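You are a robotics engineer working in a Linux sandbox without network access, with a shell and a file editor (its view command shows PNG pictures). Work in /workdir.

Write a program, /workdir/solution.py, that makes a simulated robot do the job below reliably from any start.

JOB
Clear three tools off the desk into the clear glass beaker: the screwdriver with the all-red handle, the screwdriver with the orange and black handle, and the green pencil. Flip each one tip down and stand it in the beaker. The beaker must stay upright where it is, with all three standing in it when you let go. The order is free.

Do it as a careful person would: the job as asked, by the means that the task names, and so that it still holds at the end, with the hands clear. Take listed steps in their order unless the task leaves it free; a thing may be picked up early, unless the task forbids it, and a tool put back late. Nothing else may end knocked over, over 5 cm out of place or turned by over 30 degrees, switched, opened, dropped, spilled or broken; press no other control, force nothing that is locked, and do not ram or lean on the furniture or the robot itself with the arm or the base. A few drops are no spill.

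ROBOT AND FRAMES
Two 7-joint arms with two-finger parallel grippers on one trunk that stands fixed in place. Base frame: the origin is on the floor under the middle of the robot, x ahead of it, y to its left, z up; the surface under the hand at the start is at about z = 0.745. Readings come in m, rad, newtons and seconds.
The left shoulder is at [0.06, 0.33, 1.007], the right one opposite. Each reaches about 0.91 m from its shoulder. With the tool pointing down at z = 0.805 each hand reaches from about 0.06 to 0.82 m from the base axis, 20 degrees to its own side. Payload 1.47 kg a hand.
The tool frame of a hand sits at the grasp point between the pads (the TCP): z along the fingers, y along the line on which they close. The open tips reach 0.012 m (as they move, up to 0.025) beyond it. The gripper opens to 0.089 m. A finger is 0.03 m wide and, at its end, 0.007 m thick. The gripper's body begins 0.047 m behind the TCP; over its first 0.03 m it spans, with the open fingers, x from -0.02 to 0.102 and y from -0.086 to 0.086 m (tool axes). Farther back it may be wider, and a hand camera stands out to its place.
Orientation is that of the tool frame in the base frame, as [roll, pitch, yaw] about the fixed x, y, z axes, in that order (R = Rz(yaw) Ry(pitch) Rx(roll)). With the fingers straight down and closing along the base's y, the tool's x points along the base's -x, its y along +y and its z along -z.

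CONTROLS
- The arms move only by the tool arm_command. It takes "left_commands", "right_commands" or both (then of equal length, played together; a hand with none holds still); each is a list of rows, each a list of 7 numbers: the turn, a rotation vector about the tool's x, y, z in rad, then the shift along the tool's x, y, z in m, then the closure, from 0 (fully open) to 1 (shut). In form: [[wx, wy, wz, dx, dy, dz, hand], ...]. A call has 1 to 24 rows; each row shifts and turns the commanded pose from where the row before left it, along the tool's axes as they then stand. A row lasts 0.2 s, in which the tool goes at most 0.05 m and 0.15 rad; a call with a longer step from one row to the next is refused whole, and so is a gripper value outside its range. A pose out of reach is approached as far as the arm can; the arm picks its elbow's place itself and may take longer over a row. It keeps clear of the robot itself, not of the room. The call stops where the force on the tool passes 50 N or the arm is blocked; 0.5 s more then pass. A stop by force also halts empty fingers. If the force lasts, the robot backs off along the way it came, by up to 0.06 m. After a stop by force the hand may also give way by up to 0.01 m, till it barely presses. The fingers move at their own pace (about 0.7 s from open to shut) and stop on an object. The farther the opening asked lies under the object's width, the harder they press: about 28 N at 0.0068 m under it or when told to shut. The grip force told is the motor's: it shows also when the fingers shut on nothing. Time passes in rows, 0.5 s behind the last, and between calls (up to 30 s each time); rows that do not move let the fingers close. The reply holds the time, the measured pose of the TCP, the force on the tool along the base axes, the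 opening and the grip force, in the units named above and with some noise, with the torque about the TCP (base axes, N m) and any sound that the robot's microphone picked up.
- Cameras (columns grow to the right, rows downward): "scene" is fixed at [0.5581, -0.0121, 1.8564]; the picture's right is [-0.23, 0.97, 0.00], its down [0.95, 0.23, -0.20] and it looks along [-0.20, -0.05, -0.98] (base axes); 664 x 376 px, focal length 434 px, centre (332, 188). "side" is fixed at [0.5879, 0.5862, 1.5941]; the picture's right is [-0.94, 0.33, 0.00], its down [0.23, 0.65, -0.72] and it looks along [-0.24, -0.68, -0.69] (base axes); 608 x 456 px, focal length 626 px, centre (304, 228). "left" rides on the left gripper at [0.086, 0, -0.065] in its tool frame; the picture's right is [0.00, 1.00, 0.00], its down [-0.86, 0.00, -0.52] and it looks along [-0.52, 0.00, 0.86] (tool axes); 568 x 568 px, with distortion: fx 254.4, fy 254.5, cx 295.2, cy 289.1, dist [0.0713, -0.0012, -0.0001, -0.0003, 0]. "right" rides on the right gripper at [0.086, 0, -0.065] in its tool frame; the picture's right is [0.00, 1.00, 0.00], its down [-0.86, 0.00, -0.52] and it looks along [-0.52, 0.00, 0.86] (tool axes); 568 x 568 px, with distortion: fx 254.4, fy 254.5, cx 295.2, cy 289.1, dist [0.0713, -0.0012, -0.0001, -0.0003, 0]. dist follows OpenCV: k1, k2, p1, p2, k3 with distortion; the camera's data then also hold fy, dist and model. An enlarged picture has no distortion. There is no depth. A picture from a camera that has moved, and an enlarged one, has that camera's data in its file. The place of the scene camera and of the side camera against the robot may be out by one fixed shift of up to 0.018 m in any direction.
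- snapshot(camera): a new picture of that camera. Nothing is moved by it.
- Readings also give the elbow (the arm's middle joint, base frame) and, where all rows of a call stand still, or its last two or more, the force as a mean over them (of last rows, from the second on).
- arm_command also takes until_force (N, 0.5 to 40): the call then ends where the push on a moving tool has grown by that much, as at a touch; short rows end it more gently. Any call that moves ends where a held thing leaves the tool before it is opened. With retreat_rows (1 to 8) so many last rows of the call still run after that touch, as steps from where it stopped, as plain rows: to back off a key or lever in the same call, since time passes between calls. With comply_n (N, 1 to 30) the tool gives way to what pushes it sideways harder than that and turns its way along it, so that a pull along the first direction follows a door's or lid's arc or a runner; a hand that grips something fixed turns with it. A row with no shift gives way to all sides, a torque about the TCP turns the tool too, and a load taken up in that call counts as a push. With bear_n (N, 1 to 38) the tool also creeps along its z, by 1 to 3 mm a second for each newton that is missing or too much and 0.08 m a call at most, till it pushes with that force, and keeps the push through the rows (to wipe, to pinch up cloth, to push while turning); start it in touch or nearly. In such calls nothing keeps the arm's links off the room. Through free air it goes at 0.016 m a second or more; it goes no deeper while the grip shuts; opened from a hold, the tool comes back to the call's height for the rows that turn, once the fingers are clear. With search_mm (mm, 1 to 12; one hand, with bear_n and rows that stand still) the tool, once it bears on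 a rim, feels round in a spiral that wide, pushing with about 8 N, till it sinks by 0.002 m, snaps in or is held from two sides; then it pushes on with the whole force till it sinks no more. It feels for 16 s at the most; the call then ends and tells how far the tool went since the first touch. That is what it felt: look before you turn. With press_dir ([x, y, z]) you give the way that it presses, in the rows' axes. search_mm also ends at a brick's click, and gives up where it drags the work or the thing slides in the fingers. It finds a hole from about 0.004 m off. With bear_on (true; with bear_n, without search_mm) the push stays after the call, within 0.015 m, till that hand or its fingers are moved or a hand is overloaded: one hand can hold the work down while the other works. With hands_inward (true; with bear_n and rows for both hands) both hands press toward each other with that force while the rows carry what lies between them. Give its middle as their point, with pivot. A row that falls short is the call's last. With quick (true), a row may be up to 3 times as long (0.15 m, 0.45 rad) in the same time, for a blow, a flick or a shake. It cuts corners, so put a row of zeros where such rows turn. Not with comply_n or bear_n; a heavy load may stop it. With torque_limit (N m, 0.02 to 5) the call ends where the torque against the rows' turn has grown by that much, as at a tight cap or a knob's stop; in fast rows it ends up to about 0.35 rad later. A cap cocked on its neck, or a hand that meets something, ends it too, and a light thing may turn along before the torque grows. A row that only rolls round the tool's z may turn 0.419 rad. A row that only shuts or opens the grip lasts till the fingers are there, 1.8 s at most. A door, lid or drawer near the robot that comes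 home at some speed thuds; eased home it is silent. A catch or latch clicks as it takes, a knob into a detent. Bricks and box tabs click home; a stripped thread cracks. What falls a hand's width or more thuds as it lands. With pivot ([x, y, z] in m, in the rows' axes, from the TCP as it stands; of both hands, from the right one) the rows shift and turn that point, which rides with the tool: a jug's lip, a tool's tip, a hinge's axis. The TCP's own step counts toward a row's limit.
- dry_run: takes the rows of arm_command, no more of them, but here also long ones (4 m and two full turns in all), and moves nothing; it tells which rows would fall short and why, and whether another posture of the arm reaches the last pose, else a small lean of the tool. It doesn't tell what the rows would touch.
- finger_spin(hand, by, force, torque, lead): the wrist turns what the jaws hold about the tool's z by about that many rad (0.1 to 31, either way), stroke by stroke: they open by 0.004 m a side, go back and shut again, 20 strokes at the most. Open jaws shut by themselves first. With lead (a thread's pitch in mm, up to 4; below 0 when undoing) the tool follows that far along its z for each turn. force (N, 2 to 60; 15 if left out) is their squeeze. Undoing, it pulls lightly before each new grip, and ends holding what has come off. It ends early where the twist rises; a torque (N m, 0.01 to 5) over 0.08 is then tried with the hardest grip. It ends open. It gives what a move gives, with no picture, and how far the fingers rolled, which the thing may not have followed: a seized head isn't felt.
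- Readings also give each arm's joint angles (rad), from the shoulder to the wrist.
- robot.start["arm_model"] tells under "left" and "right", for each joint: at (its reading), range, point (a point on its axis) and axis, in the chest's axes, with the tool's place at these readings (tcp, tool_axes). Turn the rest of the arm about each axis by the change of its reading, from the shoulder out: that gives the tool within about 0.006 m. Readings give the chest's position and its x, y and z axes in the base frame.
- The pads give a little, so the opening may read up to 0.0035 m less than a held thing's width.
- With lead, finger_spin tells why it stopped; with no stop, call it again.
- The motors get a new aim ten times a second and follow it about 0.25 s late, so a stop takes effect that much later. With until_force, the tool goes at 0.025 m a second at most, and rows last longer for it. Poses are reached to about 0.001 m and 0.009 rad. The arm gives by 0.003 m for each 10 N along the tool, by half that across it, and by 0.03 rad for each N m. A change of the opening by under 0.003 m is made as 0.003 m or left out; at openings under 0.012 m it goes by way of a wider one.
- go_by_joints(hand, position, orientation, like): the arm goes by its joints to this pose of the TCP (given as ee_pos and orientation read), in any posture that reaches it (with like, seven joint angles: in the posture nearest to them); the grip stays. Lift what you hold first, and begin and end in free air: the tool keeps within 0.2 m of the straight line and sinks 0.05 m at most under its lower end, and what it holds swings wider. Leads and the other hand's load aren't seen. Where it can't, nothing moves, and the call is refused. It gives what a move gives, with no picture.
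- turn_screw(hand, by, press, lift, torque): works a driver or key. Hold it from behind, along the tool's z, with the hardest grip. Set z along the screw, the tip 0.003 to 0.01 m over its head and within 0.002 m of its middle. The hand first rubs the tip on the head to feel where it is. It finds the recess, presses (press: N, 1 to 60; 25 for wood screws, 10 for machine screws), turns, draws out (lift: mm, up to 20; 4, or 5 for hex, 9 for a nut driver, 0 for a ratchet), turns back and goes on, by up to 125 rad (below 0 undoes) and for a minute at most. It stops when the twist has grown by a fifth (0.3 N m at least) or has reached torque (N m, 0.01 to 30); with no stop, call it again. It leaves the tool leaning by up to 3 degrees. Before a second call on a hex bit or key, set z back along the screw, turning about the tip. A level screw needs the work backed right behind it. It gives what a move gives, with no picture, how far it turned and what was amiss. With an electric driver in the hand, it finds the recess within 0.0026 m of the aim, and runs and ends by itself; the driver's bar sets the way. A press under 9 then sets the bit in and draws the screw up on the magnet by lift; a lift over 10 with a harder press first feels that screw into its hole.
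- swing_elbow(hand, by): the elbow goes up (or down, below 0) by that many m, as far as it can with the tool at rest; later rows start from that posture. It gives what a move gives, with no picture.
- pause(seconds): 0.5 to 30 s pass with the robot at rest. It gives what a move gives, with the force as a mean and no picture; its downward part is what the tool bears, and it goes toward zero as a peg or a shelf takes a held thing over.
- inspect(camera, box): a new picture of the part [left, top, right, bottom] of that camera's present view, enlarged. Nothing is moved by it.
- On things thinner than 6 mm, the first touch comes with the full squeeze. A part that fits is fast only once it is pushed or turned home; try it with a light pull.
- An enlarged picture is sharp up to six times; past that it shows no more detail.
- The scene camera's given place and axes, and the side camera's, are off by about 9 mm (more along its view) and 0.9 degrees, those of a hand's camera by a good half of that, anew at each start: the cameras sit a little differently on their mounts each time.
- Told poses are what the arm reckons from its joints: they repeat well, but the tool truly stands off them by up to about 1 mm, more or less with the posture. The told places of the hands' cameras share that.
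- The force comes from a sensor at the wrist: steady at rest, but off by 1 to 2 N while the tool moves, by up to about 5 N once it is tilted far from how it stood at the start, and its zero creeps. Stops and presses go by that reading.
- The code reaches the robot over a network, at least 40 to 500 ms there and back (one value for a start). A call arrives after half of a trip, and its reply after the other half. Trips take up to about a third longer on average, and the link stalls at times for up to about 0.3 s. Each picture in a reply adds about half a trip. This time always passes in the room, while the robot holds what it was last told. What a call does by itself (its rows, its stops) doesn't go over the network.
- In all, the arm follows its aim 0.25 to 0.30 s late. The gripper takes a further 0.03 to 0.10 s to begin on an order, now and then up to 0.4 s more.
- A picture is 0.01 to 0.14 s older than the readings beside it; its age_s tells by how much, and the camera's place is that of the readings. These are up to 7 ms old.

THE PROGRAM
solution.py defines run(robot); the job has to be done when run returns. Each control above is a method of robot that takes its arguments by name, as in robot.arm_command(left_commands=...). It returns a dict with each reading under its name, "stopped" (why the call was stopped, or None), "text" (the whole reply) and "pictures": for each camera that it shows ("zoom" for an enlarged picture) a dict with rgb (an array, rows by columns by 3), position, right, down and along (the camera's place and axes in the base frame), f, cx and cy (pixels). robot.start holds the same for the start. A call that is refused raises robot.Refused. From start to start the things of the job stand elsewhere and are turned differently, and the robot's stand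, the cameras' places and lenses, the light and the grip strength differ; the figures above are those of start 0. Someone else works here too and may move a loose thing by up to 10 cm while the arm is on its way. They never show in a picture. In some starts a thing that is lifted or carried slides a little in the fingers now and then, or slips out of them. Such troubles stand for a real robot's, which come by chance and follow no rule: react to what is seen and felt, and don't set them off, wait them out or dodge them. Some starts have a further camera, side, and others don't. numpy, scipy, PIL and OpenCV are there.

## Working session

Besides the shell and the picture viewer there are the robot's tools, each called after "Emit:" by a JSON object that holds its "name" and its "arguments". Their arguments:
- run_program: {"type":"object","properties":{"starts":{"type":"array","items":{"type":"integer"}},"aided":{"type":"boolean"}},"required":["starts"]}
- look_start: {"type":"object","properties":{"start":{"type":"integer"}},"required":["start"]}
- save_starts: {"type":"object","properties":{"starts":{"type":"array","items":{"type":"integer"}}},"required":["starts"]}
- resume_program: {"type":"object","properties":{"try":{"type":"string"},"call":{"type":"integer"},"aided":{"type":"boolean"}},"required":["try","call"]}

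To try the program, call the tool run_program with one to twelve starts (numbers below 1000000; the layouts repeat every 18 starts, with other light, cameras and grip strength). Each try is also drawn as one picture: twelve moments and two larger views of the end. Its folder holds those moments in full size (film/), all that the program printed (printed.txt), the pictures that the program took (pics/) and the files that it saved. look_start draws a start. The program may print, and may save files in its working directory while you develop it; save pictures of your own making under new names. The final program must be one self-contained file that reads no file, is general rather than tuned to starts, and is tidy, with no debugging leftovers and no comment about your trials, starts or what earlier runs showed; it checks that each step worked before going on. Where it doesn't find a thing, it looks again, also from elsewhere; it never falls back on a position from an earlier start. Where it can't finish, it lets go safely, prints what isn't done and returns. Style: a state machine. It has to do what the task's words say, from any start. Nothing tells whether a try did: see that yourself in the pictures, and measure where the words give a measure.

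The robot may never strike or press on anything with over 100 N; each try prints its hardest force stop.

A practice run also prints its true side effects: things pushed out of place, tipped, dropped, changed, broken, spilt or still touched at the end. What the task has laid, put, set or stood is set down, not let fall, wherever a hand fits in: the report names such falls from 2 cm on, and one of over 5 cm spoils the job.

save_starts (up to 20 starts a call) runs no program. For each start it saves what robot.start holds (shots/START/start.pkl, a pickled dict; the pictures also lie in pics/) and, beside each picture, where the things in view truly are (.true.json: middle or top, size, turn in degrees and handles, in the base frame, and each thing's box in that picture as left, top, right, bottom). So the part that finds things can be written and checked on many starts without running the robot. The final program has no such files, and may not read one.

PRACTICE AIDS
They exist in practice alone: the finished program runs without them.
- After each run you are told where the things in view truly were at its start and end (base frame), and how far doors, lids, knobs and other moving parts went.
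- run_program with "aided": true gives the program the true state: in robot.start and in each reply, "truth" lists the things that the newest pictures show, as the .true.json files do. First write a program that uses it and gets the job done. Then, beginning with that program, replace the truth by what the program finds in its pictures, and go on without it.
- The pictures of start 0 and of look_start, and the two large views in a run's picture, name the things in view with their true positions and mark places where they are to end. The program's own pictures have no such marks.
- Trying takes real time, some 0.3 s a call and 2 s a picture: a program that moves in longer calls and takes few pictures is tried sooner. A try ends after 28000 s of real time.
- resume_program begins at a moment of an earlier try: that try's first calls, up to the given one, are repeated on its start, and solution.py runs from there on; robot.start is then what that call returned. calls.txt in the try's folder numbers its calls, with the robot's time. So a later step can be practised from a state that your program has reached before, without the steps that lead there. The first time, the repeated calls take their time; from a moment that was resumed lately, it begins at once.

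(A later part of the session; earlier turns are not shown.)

View /workdir/dev/scenes0.png

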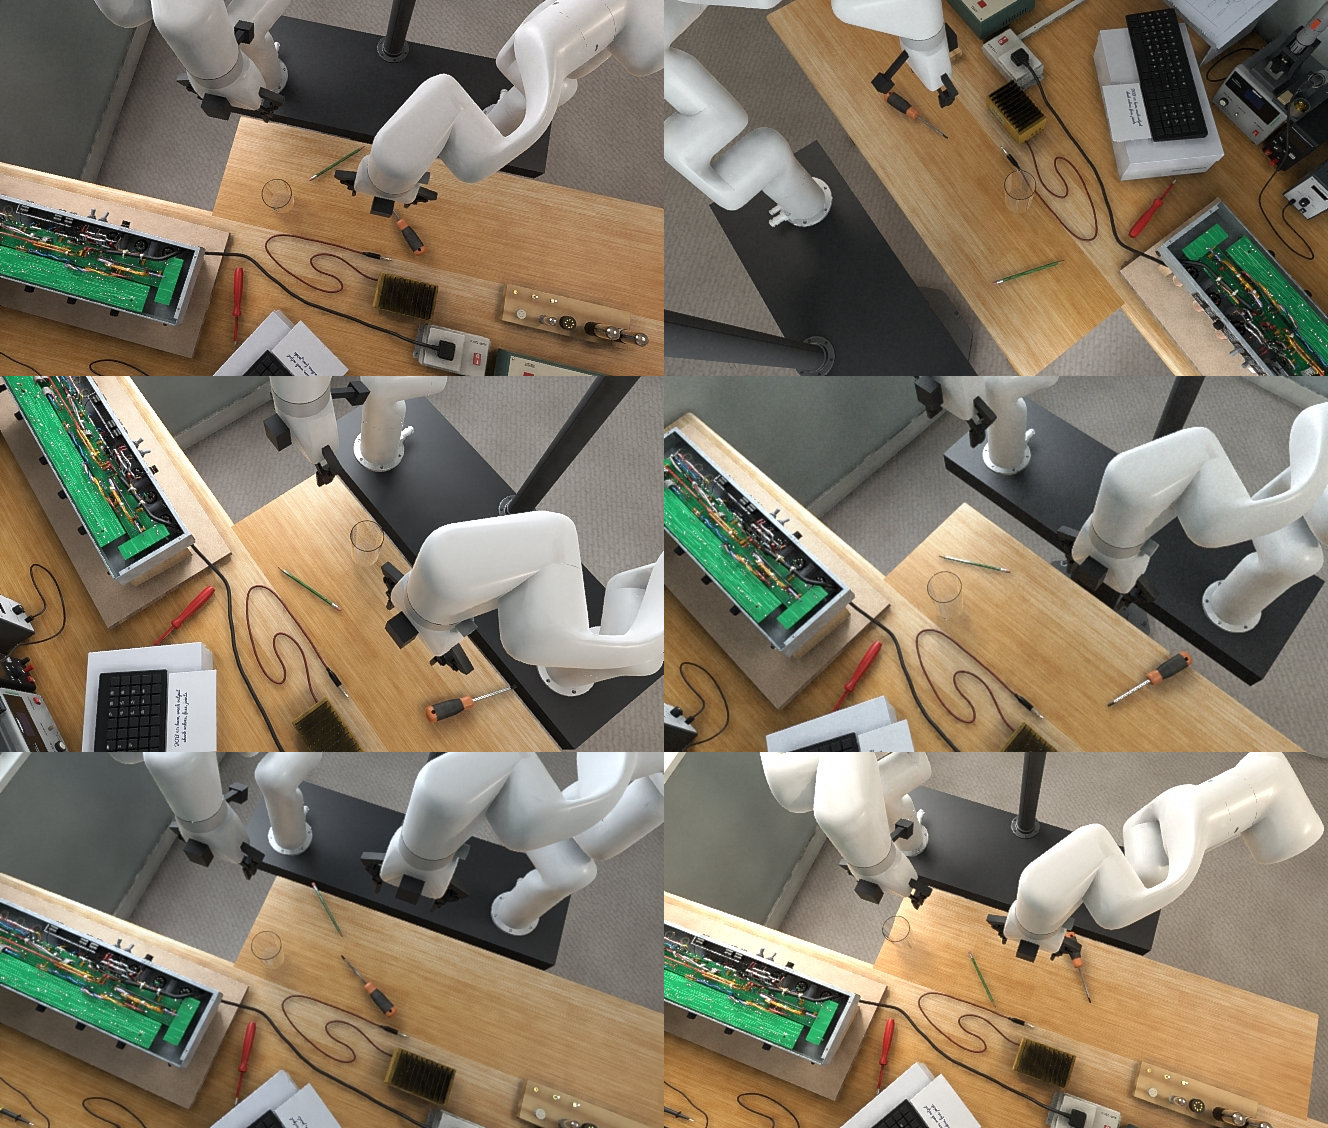

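View /workdir/dev/scenes1.png

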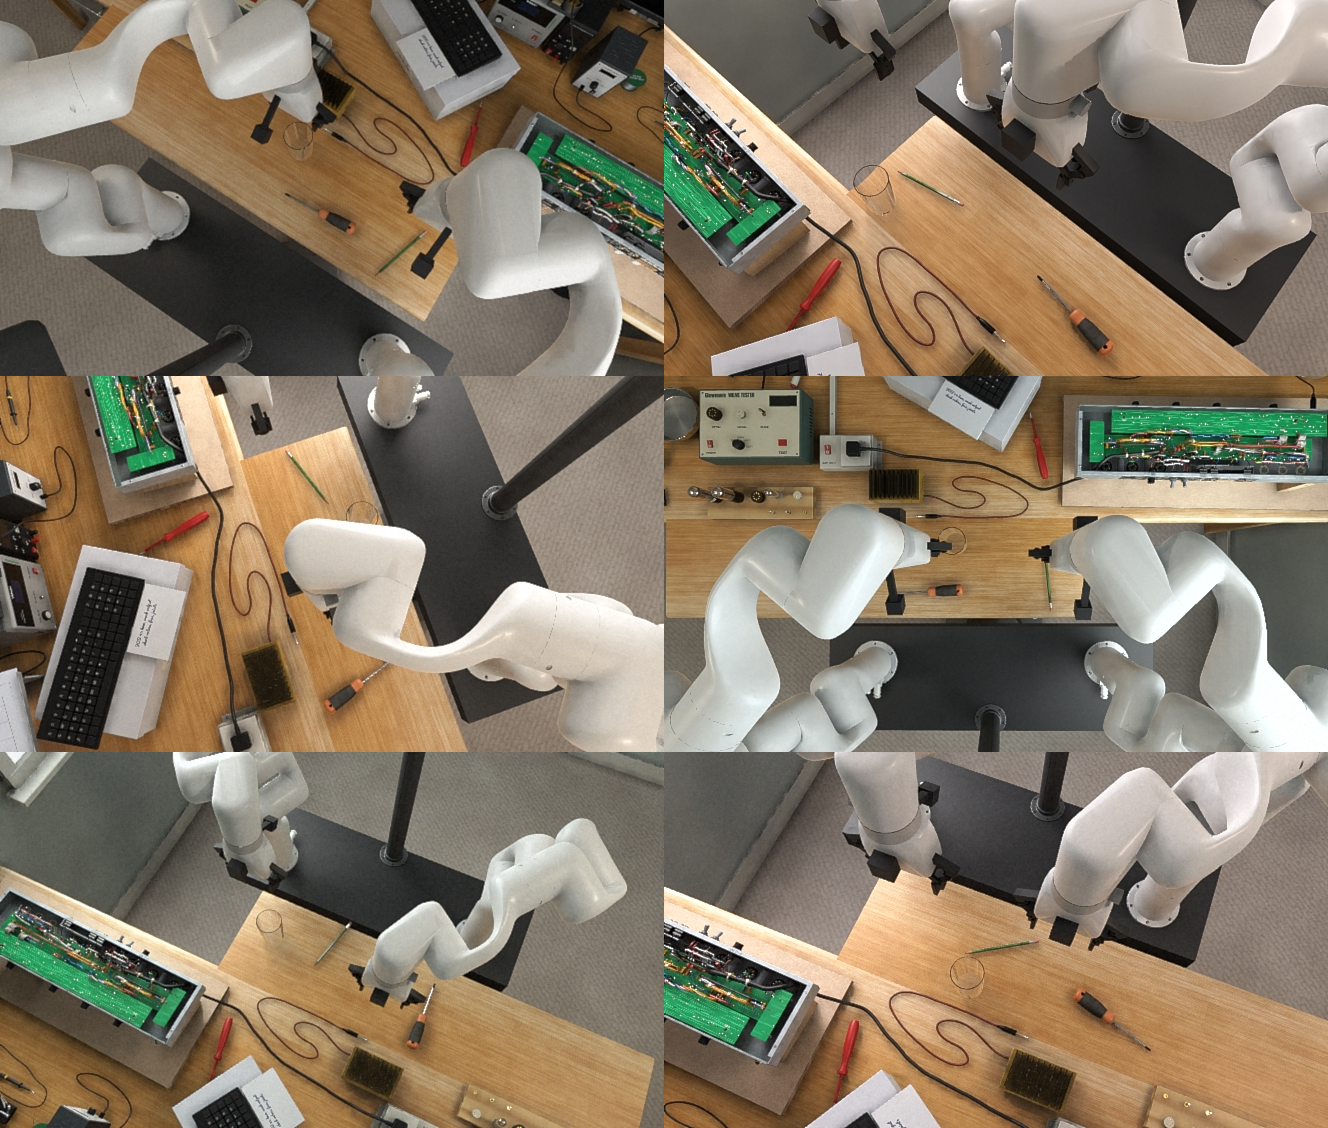

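View /workdir/dev/scenes2.png

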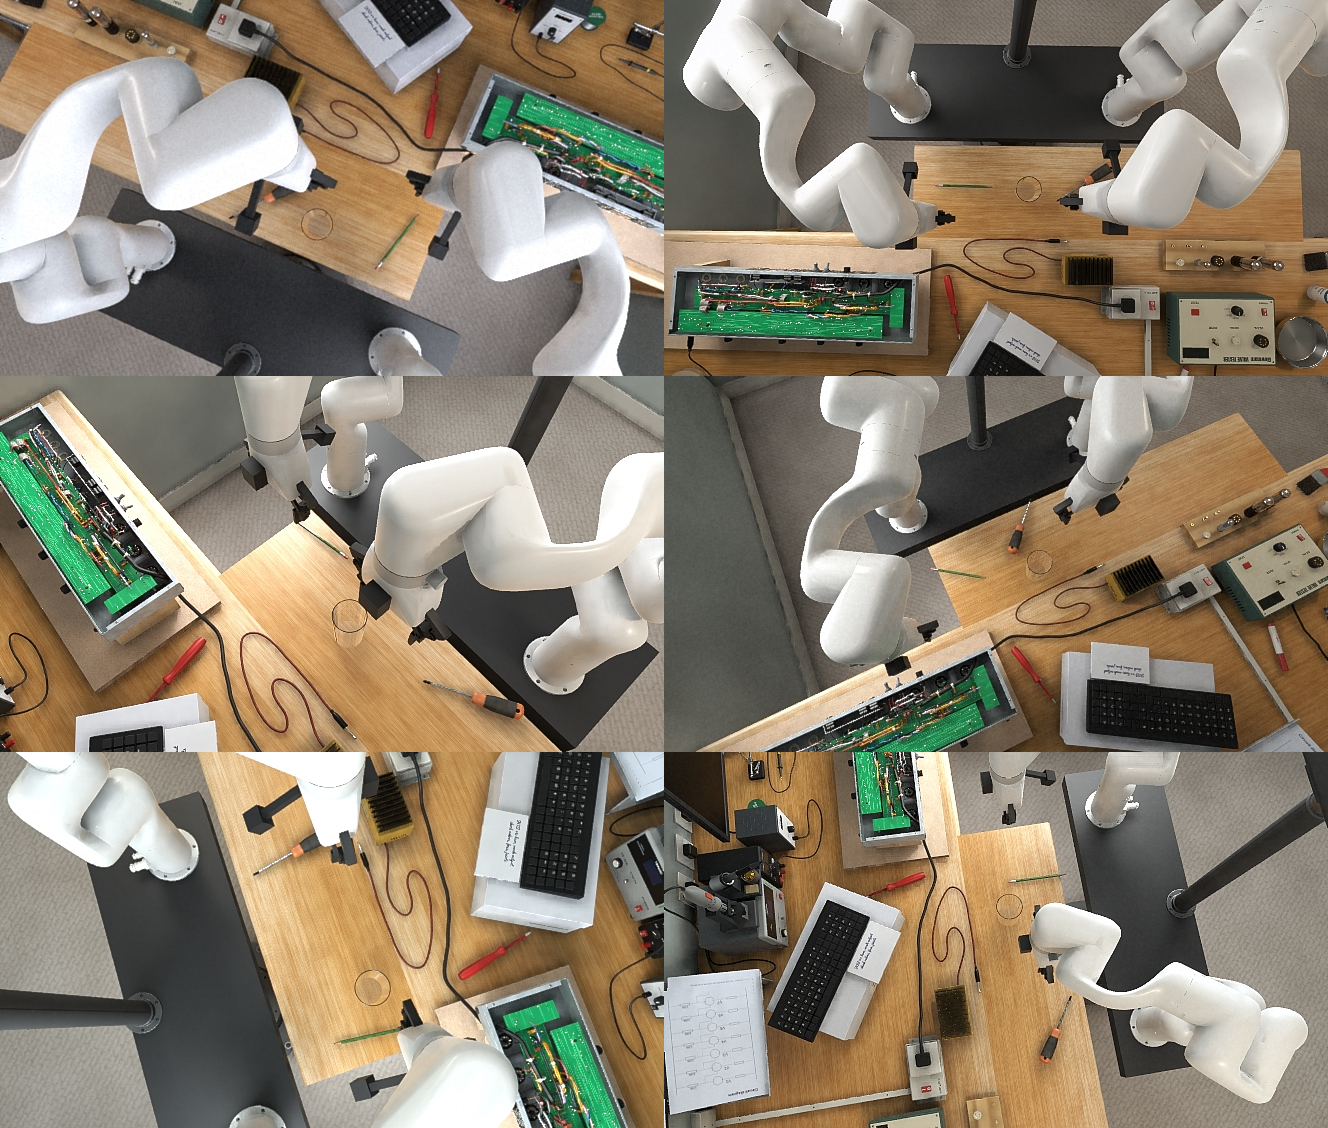

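```bash
cd /workdir; cat > dev/base.py <<'E'
import time, pickle
import numpy as np, cv2
from scipy.spatial.transform import Rotation as Rot
def pose_of(r,h):
    return np.array(r[h+'_ee_pos'],float), Rot.from_euler('xyz',r[h+'_orientation']).as_matrix()
def rows_to(p0,R0,p1,R1,g,step=0.04,turn=0.12):
    w=Rot.from_matrix(R0.T@R1).as_rotvec()
    n=max(1,int(np.ceil(max(np.linalg.norm(p1-p0)/step,np.linalg.norm(w)/turn))))
    rows=[];R=R0
    for i in range(n):
        rows.append([*(w/n),*(R.T@(p1-p0)/n),g]); R=R@Rot.from_rotvec(w/n).as_matrix()
    return [[float(x) for x in r] for r in rows]
def frame(z,x):
    z=np.array(z,float);z/=np.linalg.norm(z);x=np.array(x,float);x=x-z*(x@z);x/=np.linalg.norm(x)
    return np.c_[x,np.cross(z,x),z]
def proj(pic,P):
    d=np.array(P)-pic['position'];return np.array([pic['cx']+pic['f']*(d@pic['right'])/(d@pic['along']),pic['cy']+pic['f']*(d@pic['down'])/(d@pic['along'])])
class B:
    def __init__(s,robot): s.robot=robot;s.r=robot.start;s.g={'left':0,'right':0}
    def go(s,h,p,R,g=None,step=0.04,turn=0.12,**k):
        if g is not None:s.g[h]=g
        rows=rows_to(*pose_of(s.r,h),np.array(p,float),R,s.g[h],step,turn)
        for i in range(0,len(rows),24):
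            t=time.time()
            s.r=s.robot.arm_command(**{h+'_commands':rows[i:i+24]},**k)
            pp,RR=pose_of(s.r,h)
            print('go',h,len(rows),'t',s.r['time_s'],'real %.1f'%(time.time()-t),'err',np.round(pp-p,4),np.round(Rot.from_matrix(R.T@RR).as_rotvec(),3),s.r['stopped'],list(s.r.get('pictures',{})),s.r[h+'_joint angles'],s.r[h+'_contact_force'],s.r[h+'_finger_gap'])
        return s.r
E
cat dev/base.py > solution.py; cat >> solution.py <<'E'
def run(robot):
    b=B(robot)
    print([x for x in dir(robot) if not x.startswith('_')])
    T={t['name']:t for t in robot.start['truth']} if isinstance(robot.start['truth'],list) else robot.start['truth']
    print(type(robot.start['truth']))
    print(robot.start['truth'])
    D=frame([0,0,-1],[-1,0,0])
    def zoom(cam,P,half):
        pic=robot.start['pictures'][cam]
        u,v=proj(pic,P)
        t=time.time()
        r=robot.inspect(camera=cam,box=[int(u-half),int(v-half),int(u+half),int(v+half)])
        z=r['pictures']['zoom']
        print('zoom',time.time()-t,r['time_s'],list(r),{k:(x if k!='rgb' else x.shape) for k,x in z.items()},r['text'])
    zoom('side',[0.395,-0.194,0.8],50)
    zoom('scene',[0.678,-0.235,0.755],70)
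    zoom('side',[0.375,0.113,0.76],60)
    zoom('side',[0.263,-0.079,0.749],60)
    r=b.go('left',[0.35,0.25,1.05],D)
    print(r['text'])
    r=b.go('right',[0.58,-0.24,0.98],D)
    t=time.time();r=robot.snapshot(camera='right');print(time.time()-t,r['text'],list(r))
    r=robot.dry_run(right_commands=[[0,0,0,-0.5,0,0,0]]);print(r)
    r=robot.dry_run(right_commands=[[0,1.2,0,0,0,0,0],[0,0,2,0,0,0,0]]);print(r)
    for g in (0.25,0.5,0.75,0.9,1.0):
        b.go('right',[0.58,-0.24,0.98],D,g)
        r=robot.pause(seconds=0.5);print(g,r['right_finger_gap'],r['right_gripper_force'])
    print(r['text'])
E
```

```text
(no output)
```

Emit:
{"name": "run_program", "arguments": {"starts": [0], "aided": true}}

```text
start 0: the program crashed; ended at 0 s after 1 calls; force stops 0; side effects: none; picture: runs/002_start0/film.png
truly, at the start (base frame, m): insulated screwdriver middle [0.678, -0.235, 0.755], turned 103.0 degrees; glass beaker middle [0.395, -0.194, 0.8], turned -78.0 degrees; cross screwdriver middle [0.375, 0.113, 0.76], turned -135.0 degrees; pencil middle [0.263, -0.079, 0.749], turned 136.0 degrees; speaker plug middle [0.478, 0.08, 0.752], turned -177.0 degrees; dummy load middle [0.558, 0.16, 0.781], turned -90.0 degrees; speaker lead middle [0.524, -0.065, 0.748]; amplifier cord middle [0.611, -0.078, 0.768]; note pad middle [0.738, -0.028, 0.857], turned -121.0 degrees; fuse cap middle [0.544, -0.5, 0.896], turned -91.0 degrees
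truly, at the end (base frame, m): insulated screwdriver middle [0.678, -0.235, 0.755], turned 103.0 degrees; glass beaker middle [0.395, -0.194, 0.8], turned -78.0 degrees; cross screwdriver middle [0.375, 0.113, 0.76], turned -135.0 degrees; pencil middle [0.263, -0.079, 0.749], turned 136.0 degrees; speaker plug middle [0.478, 0.08, 0.752], turned -177.0 degrees; dummy load middle [0.558, 0.16, 0.781], turned -90.0 degrees; speaker lead middle [0.524, -0.065, 0.748]; amplifier cord middle [0.611, -0.078, 0.768]; note pad middle [0.738, -0.028, 0.857], turned -121.0 degrees; fuse cap middle [0.544, -0.5, 0.896], turned -91.0 degrees
['Refused', 'start']
<class 'list'>
[{'name': 'insulated screwdriver', 'centre': [0.678, -0.235, 0.755], 'size': [0.023, 0.02, 0.19], 'yaw': 103.0, 'tilt': 90, 'foot_top_z': [0.74, 0.77]}, {'name': 'glass beaker', 'centre': [0.395, -0.194, 0.8], 'size': [0.072, 0.07, 0.11], 'yaw': -78.0, 'tilt': 0, 'foot_top_z': [0.745, 0.855]}, {'name': 'cross screwdriver', 'centre': [0.375, 0.113, 0.76], 'size': [0.204, 0.034, 0.031], 'yaw': -135.0, 'tilt': 0, 'foot_top_z': [0.745, 0.776], 'handles': [[0.415, 0.153, 0.76]]}, {'name': 'pencil', 'centre': [0.263, -0.079, 0.749], 'size': [0.172, 0.008, 0.008], 'yaw': 136.0, 'tilt': 0, 'foot_top_z': [0.745, 0.753]}, {'name': 'speaker plug', 'centre': [0.478, 0.08, 0.752], 'size': [0.013, 0.013, 0.07], 'yaw': -177.0, 'tilt': 90, 'foot_top_z': [0.745, 0.758]}, {'name': 'dummy load', 'centre': [0.558, 0.16, 0.781], 'size': [0.14, 0.085, 0.072], 'yaw': -90.0, 'tilt': 0, 'foot_top_z': [0.745, 0.817]}, {'name': 'speaker lead', 'centre': [0.524, -0.065, 0.748], 'corners': [[0.525, -0.202, 0.748], [0.535, 0.09, 0.757], [0.478, 0.039, 0.752], [0.494, -0.199, 0.748]], 'top_z': 0.757}, {'name': 'amplifier cord', 'centre':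 [0.611, -0.078, 0.768], 'corners': [[0.655, 0.238, 0.805], [0.655, 0.238, 0.805], [0.571, -0.361, 0.85], [0.571, -0.361, 0.85]], 'top_z': 0.861}, {'name': 'note pad', 'centre': [0.738, -0.028, 0.857], 'size': [0.148, 0.09, 0.008], 'yaw': -121.0, 'tilt': 0, 'foot_top_z': [0.853, 0.861]}, {'name': 'fuse cap', 'centre': [0.544, -0.5, 0.896], 'size': [0.016, 0.016, 0.009], 'yaw': -91.0, 'tilt': 90, 'foot_top_z': [0.888, 0.904]}]
Traceback (most recent call last):
  File "solution.py", line 43, in run
    zoom('side',[0.395,-0.194,0.8],50)
    ~~~~^^^^^^^^^^^^^^^^^^^^^^^^^^^^^^
  File "solution.py", line 42, in zoom
    print('zoom',time.time()-t,r['time_s'],list(r),{k:(x if k!='rgb' else x.shape) for k,x in z.items()},r['text'])
                               ~^^^^^^^^^^
KeyError: 'time_s'
```

```bash
cd /workdir; sed -i "s/print('zoom',time.time()-t,r\['time_s'\],/print('zoom',time.time()-t,/; s/    print(robot.start\['truth'\])//" solution.py
```

```text
(no output)
```

Emit:
{"name": "run_program", "arguments": {"starts": [0], "aided": true}}

```text
start 0: the program ran to its end; ended at 19 s after 19 calls; force stops 0; side effects: none; picture: runs/003_start0/film.png
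truly, at the start (base frame, m): insulated screwdriver middle [0.678, -0.235, 0.755], turned 103.0 degrees; glass beaker middle [0.395, -0.194, 0.8], turned -78.0 degrees; cross screwdriver middle [0.375, 0.113, 0.76], turned -135.0 degrees; pencil middle [0.263, -0.079, 0.749], turned 136.0 degrees; speaker plug middle [0.478, 0.08, 0.752], turned -177.0 degrees; dummy load middle [0.558, 0.16, 0.781], turned -90.0 degrees; speaker lead middle [0.524, -0.065, 0.748]; amplifier cord middle [0.611, -0.078, 0.768]; note pad middle [0.738, -0.028, 0.857], turned -121.0 degrees; fuse cap middle [0.544, -0.5, 0.896], turned -91.0 degrees
truly, at the end (base frame, m): insulated screwdriver middle [0.678, -0.235, 0.755], turned 103.0 degrees; glass beaker middle [0.395, -0.194, 0.8], turned -78.0 degrees; cross screwdriver middle [0.375, 0.113, 0.76], turned -135.0 degrees; pencil middle [0.263, -0.079, 0.749], turned 136.0 degrees; rectifier valve middle [0.587, -0.397, 0.833], turned -91.0 degrees; pine block middle [0.651, -0.365, 0.815], turned -94.0 degrees; power valve middle [0.586, -0.463, 0.831], turned -91.0 degrees; amplifier cord middle [0.611, -0.078, 0.768]; fuse cap middle [0.544, -0.5, 0.896], turned -91.0 degrees; reverb knob middle [0.734, -0.464, 0.89], turned to -50.0 degrees (shut -140.0, open 140.0); note pad middle [0.738, -0.028, 0.857], turned -121.0 degrees; speaker lead middle [0.524, -0.065, 0.748]; power valve middle [0.584, -0.533, 0.831], turned -91.0 degrees; amplifier power switch middle [0.539, -0.557, 0.886], turned to -18.0 degrees (shut -18.0, open 18.0); dummy load middle [0.558, 0.16, 0.781], turned -90.0 degrees; amplifier standby switch middle [0.538, -0.584, 0.892], turned to 18.0 degrees (shut -18.0, open 18.0)
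truly, parts that move: bench outlet switch turns from -12 (shut) to 12 (open) degrees: -12 at the start, -12 to -12 on the way, -12 at the end; test button slides from 0 (shut) to 2 (open) mm: -0 at the start, -0 to -0 on the way, -0 at the end; reverb knob turns from -140 (shut) to 140 (open) degrees: -50 at the start, -50 to -50 on the way, -50 at the end; amplifier power switch turns from -18 (shut) to 18 (open) degrees: -18 at the start, -18 to -18 on the way, -18 at the end; amplifier standby switch turns from -18 (shut) to 18 (open) degrees: 18 at the start, 18 to 18 on the way, 18 at the end
752], [0.494, -0.199, 0.748]], 'top_z': 0.757}, {'name': 'power valve', 'centre': [0.584, -0.533, 0.831], 'size': [0.032, 0.032, 0.094], 'yaw': -91.0, 'tilt': 180, 'foot_top_z': [0.784, 0.878]}, {'name': 'amplifier power switch', 'centre': [0.539, -0.557, 0.886], 'handles': [[0.534, -0.557, 0.884]], 'moves': 'turns', 'axis': [0.02, 1.0, 0.0], 'pivot': [0.547, -0.557, 0.889], 'now': -18.0, 'shut_open': [-18.0, 18.0]}, {'name': 'dummy load', 'centre': [0.558, 0.16, 0.781], 'size': [0.14, 0.085, 0.072], 'yaw': -90.0, 'tilt': 0, 'foot_top_z': [0.745, 0.817]}, {'name': 'amplifier standby switch', 'centre': [0.538, -0.584, 0.892], 'handles': [[0.533, -0.584, 0.894]], 'moves': 'turns', 'axis': [0.02, 1.0, 0.0], 'pivot': [0.547, -0.584, 0.89], 'now': 18.0, 'shut_open': [-18.0, 18.0]}], 'pictures': {}}
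go right 1 t 7.5 real 1.4 err [-0.0002 -0.0003 -0.0002] [-0.002 -0.005 -0.002] None [] [0.7, 0.213, -0.581, 1.782, 0.127, 1.178, -3.061] [-0.2, 0.3, -0.1] 0.0669
0.25 0.0669 0.0
go right 1 t 10.0 real 0.9 err [-0.0003  0.0008  0.0008] [-0.001  0.003  0.004] None [] [0.698, 0.22, -0.579, 1.768, 0.129, 1.194, -3.056] [-0.3, 0.3, -0.2] 0.0448
0.5 0.0448 0.0
go right 1 t 12.0 real 0.9 err [-0.0001 -0.0002 -0.0002] [-0.001  0.003  0.004] None [] [0.696, 0.22, -0.579, 1.772, 0.129, 1.192, -3.06] [-0.3, 0.2, -0.3] 0.022
0.75 0.022 0.1
go right 1 t 14.7 real 1.3 err [-0.0002 -0.0001 -0.0001] [-0.002 -0.005  0.004] None [] [0.698, 0.213, -0.579, 1.782, 0.127, 1.178, -3.058] [-0.4, 0.3, -0.3] 0.008
0.9 0.008 0.1
go right 1 t 17.3 real 1.0 err [0.0003 0.0003 0.    ] [ 0.     0.003 -0.006] None [] [0.695, 0.222, -0.578, 1.768, 0.131, 1.192, -3.067] [-0.2, -0.1, 0.0] 0.0
1.0 0.0 22.4
time_s: 18.5
left_ee_pos: [0.3494, 0.2501, 1.0507]
left_orientation: [-3.141, 0.0, -3.141]
left_contact_force: [-0.2, 0.0, -0.2]
left_mean force: [0.0, -0.09, 0.1]
left_moment: [0.01, -0.03, 0.01]
left_finger_gap: 0.0887
left_gripper_force: 0.2
left_joint angles: [0.508, -0.627, -0.176, 2.347, -0.105, 1.415, -2.759]
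left_elbow: [-0.0491, 0.401, 1.2751]
right_ee_pos: [0.5802, -0.2398, 0.98]
right_orientation: [3.142, -0.003, -3.136]
right_contact_force: [0.0, -0.2, 0.1]
right_mean force: [-0.01, -0.14, -0.11]
right_moment: [0.02, 0.01, -0.01]
right_finger_gap: 0.0
right_gripper_force: 22.4
right_joint angles: [0.695, 0.222, -0.578, 1.768, 0.131, 1.192, -3.067]
right_elbow: [0.1611, -0.2831, 1.2829]
chest position: [-0.0001, -0.0, 1.0071]
chest axes: [[1.0, 0.0, 0.0], [0.0, 1.0, 0.0], [0.0, 0.0, 1.0]]
```

```bash
cd /workdir; R=runs/003_start0; ls $R $R/pics $R/film; cut -c1-700 $R/printed.txt | head -70; cat $R/calls.txt | cut -c1-200
```

```text
runs/003_start0:
calls.txt
film
film.png
pics
printed.txt
solution.py

runs/003_start0/film:
00_0s.png
01_0s.png
02_6s.png
03_6s.png
04_6s.png
05_11s.png
06_11s.png
07_17s.png
08_17s.png
09_17s.png
10_19s.png
11_19s.png

runs/003_start0/pics:
000_left.json
000_left.png
000_right.json
000_right.png
000_scene.json
000_scene.png
000_side.json
000_side.png
001_zoom.json
001_zoom.png
002_zoom.json
002_zoom.png
003_zoom.json
003_zoom.png
004_zoom.json
004_zoom.png
008_right.json
008_right.png
['Refused', 'start']
<class 'list'>
zoom 0.8467345237731934 ['stopped', 'text', '4.56 times; it has an f, cx and cy of its own', 'truth', 'pictures'] {'position': array([0.5879, 0.5862, 1.5941]), 'right': array([-0.9423,  0.3348,  0.    ]), 'down': array([ 0.2313,  0.651 , -0.723 ]), 'along': array([-0.2421, -0.6813, -0.6908]), 'f': 2856.5, 'cx': 509.2, 'cy': 173.3, 'age_s': 0.109, 'rgb': (456, 608, 3)} 4.56 times; it has an f, cx and cy of its own
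zoom 0.7102260589599609 ['stopped', 'text', '2.69 times; it has an f, cx and cy of its own', 'truth', 'pictures'] {'position': array([ 0.5581, -0.0121,  1.8564]), 'right': array([-0.2307,  0.973 ,  0.    ]), 'down': array([ 0.9527,  0.2259, -0.2034]), 'along': array([-0.198 , -0.0469, -0.9791]), 'f': 1165.9, 'cx': 600.6, 'cy': -126.2, 'age_s': 0.129, 'rgb': (376, 664, 3)} 2.69 times; it has an f, cx and cy of its own
zoom 0.5380227565765381 ['stopped', 'text', '3.80 times; it has an f, cx and cy of its own', 'truth', 'pictures'] {'position': array([0.5879, 0.5862, 1.5941]), 'right': array([-0.9423,  0.3348,  0.    ]), 'down': array([ 0.2313,  0.651 , -0.723 ]), 'along': array([-0.2421, -0.6813, -0.6908]), 'f': 2380.4, 'cx': 201.4, 'cy': -387.6, 'age_s': 0.12, 'rgb': (456, 608, 3)} 3.80 times; it has an f, cx and cy of its own
zoom 0.563730001449585 ['stopped', 'text', '3.80 times; it has an f, cx and cy of its own', 'truth', 'pictures'] {'position': array([0.5879, 0.5862, 1.5941]), 'right': array([-0.9423,  0.3348,  0.    ]), 'down': array([ 0.2313,  0.651 , -0.723 ]), 'along': array([-0.2421, -0.6813, -0.6908]), 'f': 2380.4, 'cx': 129.2, 'cy': 11.4, 'age_s': 0.107, 'rgb': (456, 608, 3)} 3.80 times; it has an f, cx and cy of its own
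go left 6 t 2.8 real 1.7 err [-0.0008  0.0007  0.0004] [ 0.002 -0.    -0.001] None [] [0.508, -0.63, -0.176, 2.349, -0.103, 1.414, -2.761] [0.2, -0.3, 0.0] 0.0887
time_s: 2.8
left_ee_pos: [0.3492, 0.2507, 1.0504]
left_orientation: [-3.14, 0.0, -3.141]
left_contact_force: [0.2, -0.3, 0.0]
left_moment: [0.05, 0.03, 0.01]
left_finger_gap: 0.0887
left_gripper_force: 0.1
left_joint angles: [0.508, -0.63, -0.176, 2.349, -0.103, 1.414, -2.761]
left_elbow: [-0.0499, 0.402, 1.274]
right_ee_pos: [0.3125, -0.2354, 1.1694]
right_orientation: [-3.14, -0.002, -3.139]
right_contact_force: [-0.1, -0.3, 0.0]
right_moment: [0.04, -0.01, 0.0]
right_finger_gap: 0.0887
right_gripper_force: 0.0
right_joint angles: [1.157, -0.731, -0.426, 1.986, -0.288, 1.831, -2.388]
right_elbow: [0.0161, -0.4851, 1.2569]
left joints allow a turn about the tool's z of: [1.745, -6.283]
chest position: [-0.0001, -0.0, 1.0071]
chest axes: [[1.0, 0.0001, 0.0], [-0.0001, 1.0, 0.0], [0.0, 0.0, 1.0]]
go right 9 t 5.6 real 2.2 err [ 0.0002 -0.0005 -0.0004] [ 0.002  0.005 -0.002] None [] [0.696, 0.223, -0.581, 1.768, 0.131, 1.194, -3.065] [-0.2, 0.0, -0.3] 0.0887
1.6596572399139404 taken ['stopped', 'text', 'taken', 'truth', 'pictures']
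{'stopped': None, 'text': 'right hand would fall short: row 1 (row 1: joint 7 at its end (1 is at the shoulder); short by 0.339 m and 0.0 rad; no clear posture reaches the last pose from here)', 'right hand would fall short': 'row 1 (row 1: joint 7 at its end (1 is at the shoulder); short by 0.339 m and 0.0 rad; no clear posture reaches the last pose from here)', 'truth': [{'name': 'insulated screwdriver', 'centre': [0.678, -0.235, 0.755], 'size': [0.023, 0.02, 0.19], 'yaw': 103.0, 'tilt': 90, 'foot_top_z': [0.74, 0.77]}, {'name': 'glass beaker', 'centre': [0.395, -0.194, 0.8], 'size': [0.072, 0.07, 0.11], 'yaw': -78.0, 'tilt': 0, 'foot_top_z': [0.745, 0.855]}, {'name': 'cross screwdriver', 
{'stopped': None, 'text': 'right hand would fall short: row 1, 2 (row 1: the arm is stretched; short by 0.001 m and 0.559 rad; no clear posture reaches the last pose from here)', 'right hand would fall short': 'row 1, 2 (row 1: the arm is stretched; short by 0.001 m and 0.559 rad; no clear posture reaches the last pose from here)', 'truth': [{'name': 'insulated screwdriver', 'centre': [0.678, -0.235, 0.755], 'size': [0.023, 0.02, 0.19], 'yaw': 103.0, 'tilt': 90, 'foot_top_z': [0.74, 0.77]}, {'name': 'glass beaker', 'centre': [0.395, -0.194, 0.8], 'size': [0.072, 0.07, 0.11], 'yaw': -78.0, 'tilt': 0, 'foot_top_z': [0.745, 0.855]}, {'name': 'cross screwdriver', 'centre': [0.375, 0.113, 0.76], 
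go right 1 t 7.5 real 1.4 err [-0.0002 -0.0003 -0.0002] [-0.002 -0.005 -0.002] None [] [0.7, 0.213, -0.581, 1.782, 0.127, 1.178, -3.061] [-0.2, 0.3, -0.1] 0.0669
0.25 0.0669 0.0
go right 1 t 10.0 real 0.9 err [-0.0003  0.0008  0.0008] [-0.001  0.003  0.004] None [] [0.698, 0.22, -0.579, 1.768, 0.129, 1.194, -3.056] [-0.3, 0.3, -0.2] 0.0448
0.5 0.0448 0.0
go right 1 t 12.0 real 0.9 err [-0.0001 -0.0002 -0.0002] [-0.001  0.003  0.004] None [] [0.696, 0.22, -0.579, 1.772, 0.129, 1.192, -3.06] [-0.3, 0.2, -0.3] 0.022
0.75 0.022 0.1
go right 1 t 14.7 real 1.3 err [-0.0002 -0.0001 -0.0001] [-0.002 -0.005  0.004] None [] [0.698, 0.213, -0.579, 1.782, 0.127, 1.178, -3.058] [-0.4, 0.3, -0.3] 0.008
0.9 0.008 0.1
go right 1 t 17.3 real 1.0 err [0.0003 0.0003 0.    ] [ 0.     0.003 -0.006] None [] [0.695, 0.222, -0.578, 1.768, 0.131, 1.192, -3.067] [-0.2, -0.1, 0.0] 0.0
1.0 0.0 22.4
time_s: 18.5
left_ee_pos: [0.3494, 0.2501, 1.0507]
left_orientation: [-3.141, 0.0, -3.141]
left_contact_force: [-0.2, 0.0, -0.2]
left_mean force: [0.0, -0.09, 0.1]
left_moment: [0.01, -0.03, 0.01]
left_finger_gap: 0.0887
left_gripper_force: 0.2
left_joint angles: [0.508, -0.627, -0.176, 2.347, -0.105, 1.415, -2.759]
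left_elbow: [-0.0491, 0.401, 1.2751]
right_ee_pos: [0.5802, -0.2398, 0.98]
right_orientation: [3.142, -0.003, -3.136]
right_contact_force: [0.0, -0.2, 0.1]
right_mean force: [-0.01, -0.14, -0.11]
right_moment: [0.02, 0.01, -0.01]
right_finger_gap: 0.0
right_gripper_force: 22.4
right_joint angles: [0.695, 0.222, -0.578, 1.768, 0.131, 1.192, -3.067]
right_elbow: [0.1611, -0.2831, 1.2829]
chest position: [-0.0001, -0.0, 1.0071]
chest axes: [[1.0, 0.0, 0.0], [0.0, 1.0, 0.0], [0.0, 0.0, 1.0]]
1 0.1 s inspect
2 0.3 s inspect
3 0.5 s inspect
4 0.7 s inspect
5 2.8 s arm_command
6 5.6 s arm_command
7 5.7 s snapshot
8 5.9 s dry_run
9 6.0 s dry_run
10 7.5 s arm_command
11 8.6 s pause
12 10.0 s arm_command
13 11.2 s pause
14 12.0 s arm_command
15 13.2 s pause
16 14.7 s arm_command
17 15.9 s pause
18 17.3 s arm_command
19 18.5 s pause
```

```bash
cd /workdir; cat > dev/mont.py <<'E'
import sys
from PIL import Image, ImageDraw
out=sys.argv[1]; cols=int(sys.argv[2]); sc=float(sys.argv[3]); fs=sys.argv[4:]
ims=[Image.open(f).convert('RGB') for f in fs]
ims=[i.resize((int(i.width*sc),int(i.height*sc)),Image.LANCZOS) for i in ims]
w=max(i.width for i in ims);h=max(i.height for i in ims)
M=Image.new('RGB',(w*cols,h*((len(ims)+cols-1)//cols)))
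for j,im in enumerate(ims):
    ImageDraw.Draw(im).text((3,3),'/'.join(fs[j].split('/')[-3:]).replace('pics/',''),fill=(255,255,0))
    M.paste(im,((j%cols)*w,(j//cols)*h))
M.save(out)
E
python3 dev/mont.py dev/m.png 2 1 runs/003_start0/pics/00[1-4]_zoom.png
```

```text
(no output)
```

View /workdir/dev/m.png

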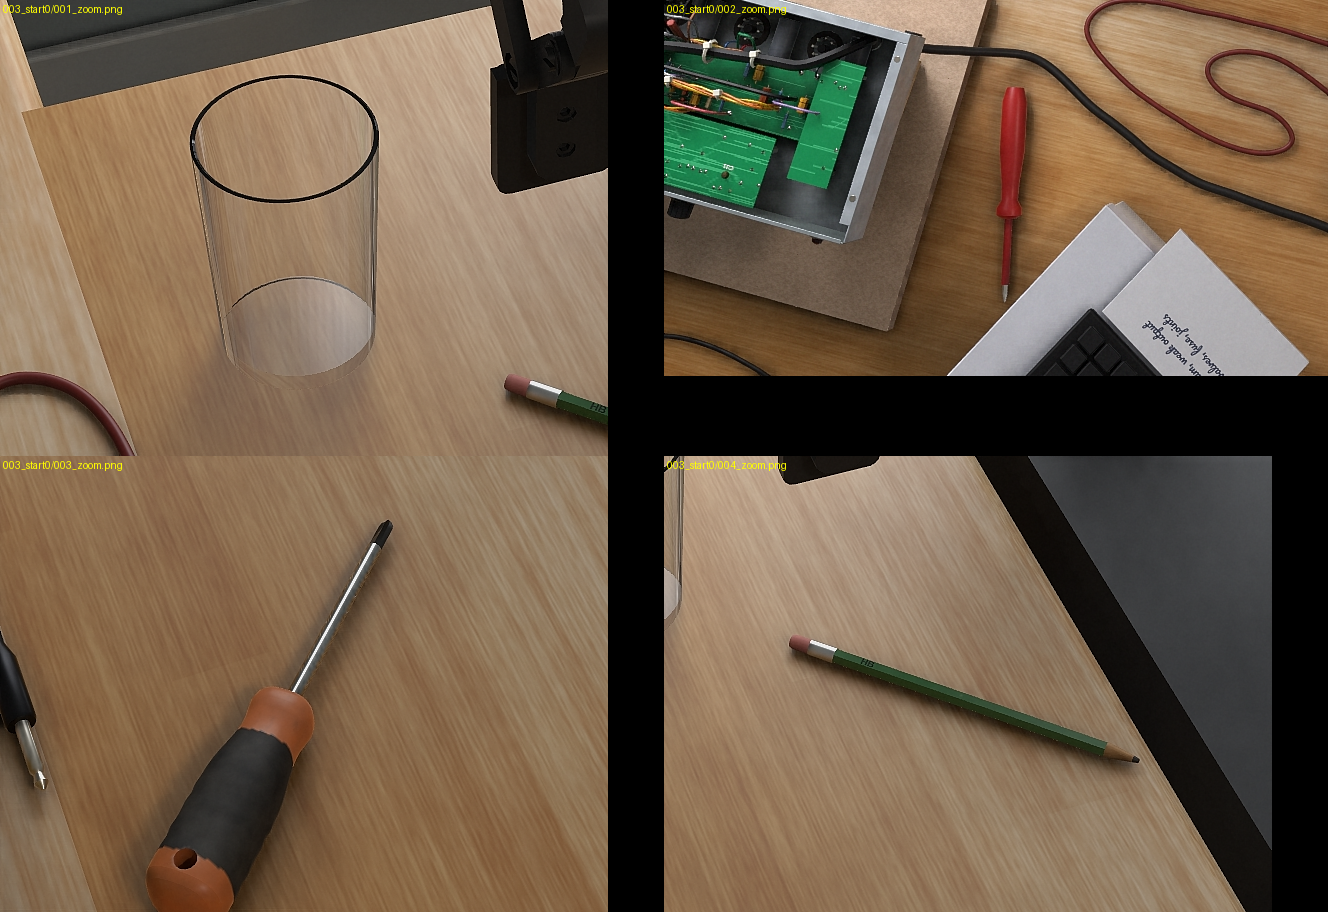

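View /workdir/runs/003_start0/pics/008_right.png

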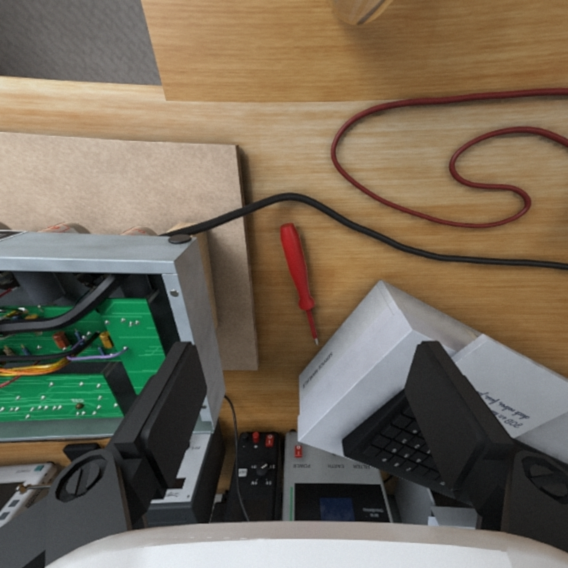

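View /workdir/runs/003_start0/film.png

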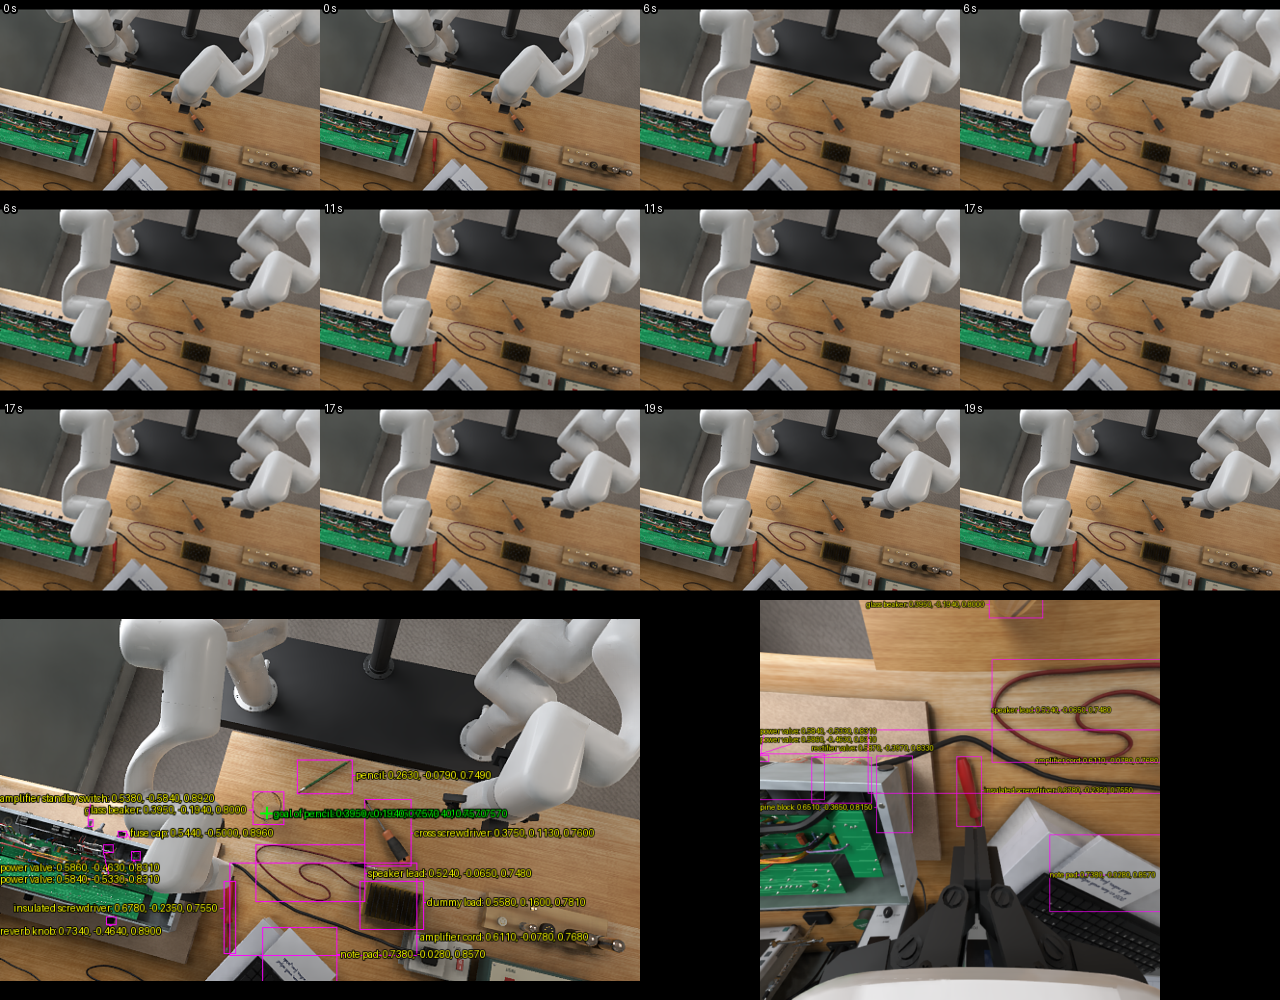

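```bash
cd /workdir; cat > dev/kin.py <<'E'
def axis_turn(axis, angle):
    K = np.array([[0, -axis[2], axis[1]], [axis[2], 0, -axis[0]], [-axis[1], axis[0], 0]])
    a = np.asarray(angle)[..., None, None]
    return np.eye(3) + np.sin(a) * K + (1 - np.cos(a)) * (K @ K)


class Kin:
    def __init__(self, start, hand):
        m = start["arm_model"][hand]
        origin, axes = np.array(start["chest position"]), np.array(start["chest axes"])
        self.at = np.array(m["at"])
        self.low, self.high = np.array(m["range"]).T
        self.points = origin + np.array(m["point"]) @ axes
        self.axes = np.array(m["axis"]) @ axes
        self.axes /= np.linalg.norm(self.axes, axis=1)[:, None]
        self.tcp = origin + np.array(m["tcp"]) @ axes
        self.tool = Rot.from_matrix((np.array(m["tool_axes"]) @ axes).T).as_matrix()

    def fk(self, Q):
        Q = np.atleast_2d(Q)
        R = np.tile(np.eye(3), (len(Q), 1, 1))
        t = np.zeros((len(Q), 3))
        P, A = [], []
        for j in range(7):
            p = R @ self.points[j] + t
            P.append(p)
            A.append(R @ self.axes[j])
            R = R @ axis_turn(self.axes[j], Q[:, j] - self.at[j])
            t = p - R @ self.points[j]
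        return R @ self.tcp + t, R @ self.tool, np.stack(P, 1), np.stack(A, 1)

    def ik(self, p, R, Q, rounds=40, rest=None):
        Q = np.array(np.atleast_2d(Q), float)
        for k in range(rounds + 1):
            tcp, T, P, A = self.fk(Q)
            e = np.c_[p - tcp, 0.3 * Rot.from_matrix(R @ T.transpose(0, 2, 1)).as_rotvec()]
            if k == rounds:
                return Q, np.linalg.norm(e, axis=1)
            J = np.concatenate([np.cross(A, tcp[:, None] - P), 0.3 * A], 2).transpose(0, 2, 1)
            inv = J.transpose(0, 2, 1) @ np.linalg.inv(J @ J.transpose(0, 2, 1) + 2e-4 * np.eye(6))
            push = np.zeros_like(Q)
            if rest is not None and k < rounds - 5:
                push = 0.15 * (rest - Q) * np.array([0.3, 1, 1, 0, 0.2, 0, 0]) + np.clip(self.low + 0.4 - Q, 0, 1) - np.clip(Q - self.high + 0.4, 0, 1)
            step = push + (inv @ (e - (J @ push[..., None])[..., 0])[..., None])[..., 0]
            step *= np.minimum(1, 0.4 / np.maximum(np.abs(step).max(1), 1e-9))[:, None]
            Q = np.clip(Q + step, self.low + 0.02, self.high - 0.02)
E
cat > dev/t1.py <<'E'
exec(open('dev/base.py').read()); exec(open('dev/kin.py').read())
s=pickle.load(open('shots/0/start.pkl','rb'))
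np.set_printoptions(precision=3,suppress=True,linewidth=150)
for h in('left','right'):
    k=Kin(s,h)
    tcp,R,P,A=k.fk(np.zeros(7)); print(h,tcp,R,P,A,sep='\n')
k=Kin(s,'right');print(k.fk([0.696, 0.223, -0.581, 1.768, 0.131, 1.194, -3.065])[:2])
# pole foot, base plate corners, wall
def back(pic,u,v,z):
    d=pic['along']+pic['right']*(u-pic['cx'])/pic['f']+pic['down']*(v-pic['cy'])/pic['f'];return pic['position']+d*(z-pic['position'][2])/d[2]
p=pickle.load(open('shots/13/start.pkl','rb'))['pictures']['scene']
for n,u,v in [('pole',1018-664,58),('plate',868-664,138),('plate',1165-664,138),('desk',915-664,146),('desk',1300-664,146),('desk',908-664,235),('base',910-664,105)]: print(n,back(p,u,v,0.745))
print('wallfoot',back(p,790-664,200,0.0),back(p,800-664,20,0.0))
p=s['pictures']['scene'];print('wall',back(p,135,150,0),back(p,150,40,0))
E
python3 dev/t1.py
```

```text
left
[[-0.041  0.33   1.889]]
[[[-1.  0.  0.]
  [-0. -1.  0.]
  [ 0.  0.  1.]]]
[[[ 0.06   0.33   1.007]
  [ 0.06   0.33   1.007]
  [ 0.06   0.33   1.3  ]
  [ 0.112  0.33   1.3  ]
  [ 0.035  0.33   1.643]
  [ 0.035  0.33   1.643]
  [-0.041  0.33   1.74 ]]]
[[[ 0.  0. -1.]
  [-0.  1.  0.]
  [-0. -0. -1.]
  [-0.  1. -0.]
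  [-0. -0. -1.]
  [-0.  1. -0.]
  [-0. -0. -1.]]]
right
[[-0.041 -0.33   1.89 ]]
[[[-1. -0. -0.]
  [ 0. -1. -0.]
  [-0. -0.  1.]]]
[[[ 0.06  -0.33   1.007]
  [ 0.06  -0.33   1.007]
  [ 0.06  -0.33   1.3  ]
  [ 0.112 -0.33   1.3  ]
  [ 0.035 -0.33   1.643]
  [ 0.035 -0.33   1.643]
  [-0.041 -0.33   1.74 ]]]
[[[ 0.  0.  1.]
  [-0.  1.  0.]
  [-0. -0.  1.]
  [ 0.  1.  0.]
  [-0.  0.  1.]
  [-0.  1.  0.]
  [-0. -0.  1.]]]
(array([[ 0.58, -0.24,  0.98]]), array([[[-1.   , -0.001, -0.005],
        [-0.001,  1.   , -0.   ],
        [ 0.005, -0.   , -1.   ]]]))
pole [-0.096  0.006  0.745]
plate [ 0.16  -0.462  0.745]
plate [0.158 0.464 0.745]
desk [ 0.185 -0.315  0.745]
desk [0.183 0.884 0.745]
desk [ 0.46  -0.332  0.745]
base [ 0.055 -0.333  0.745]
wallfoot [ 0.332 -1.12   0.   ] [-0.622 -1.103  0.   ]
wall [ 0.217 -0.994  0.   ] [-0.311 -1.097  0.   ]
```

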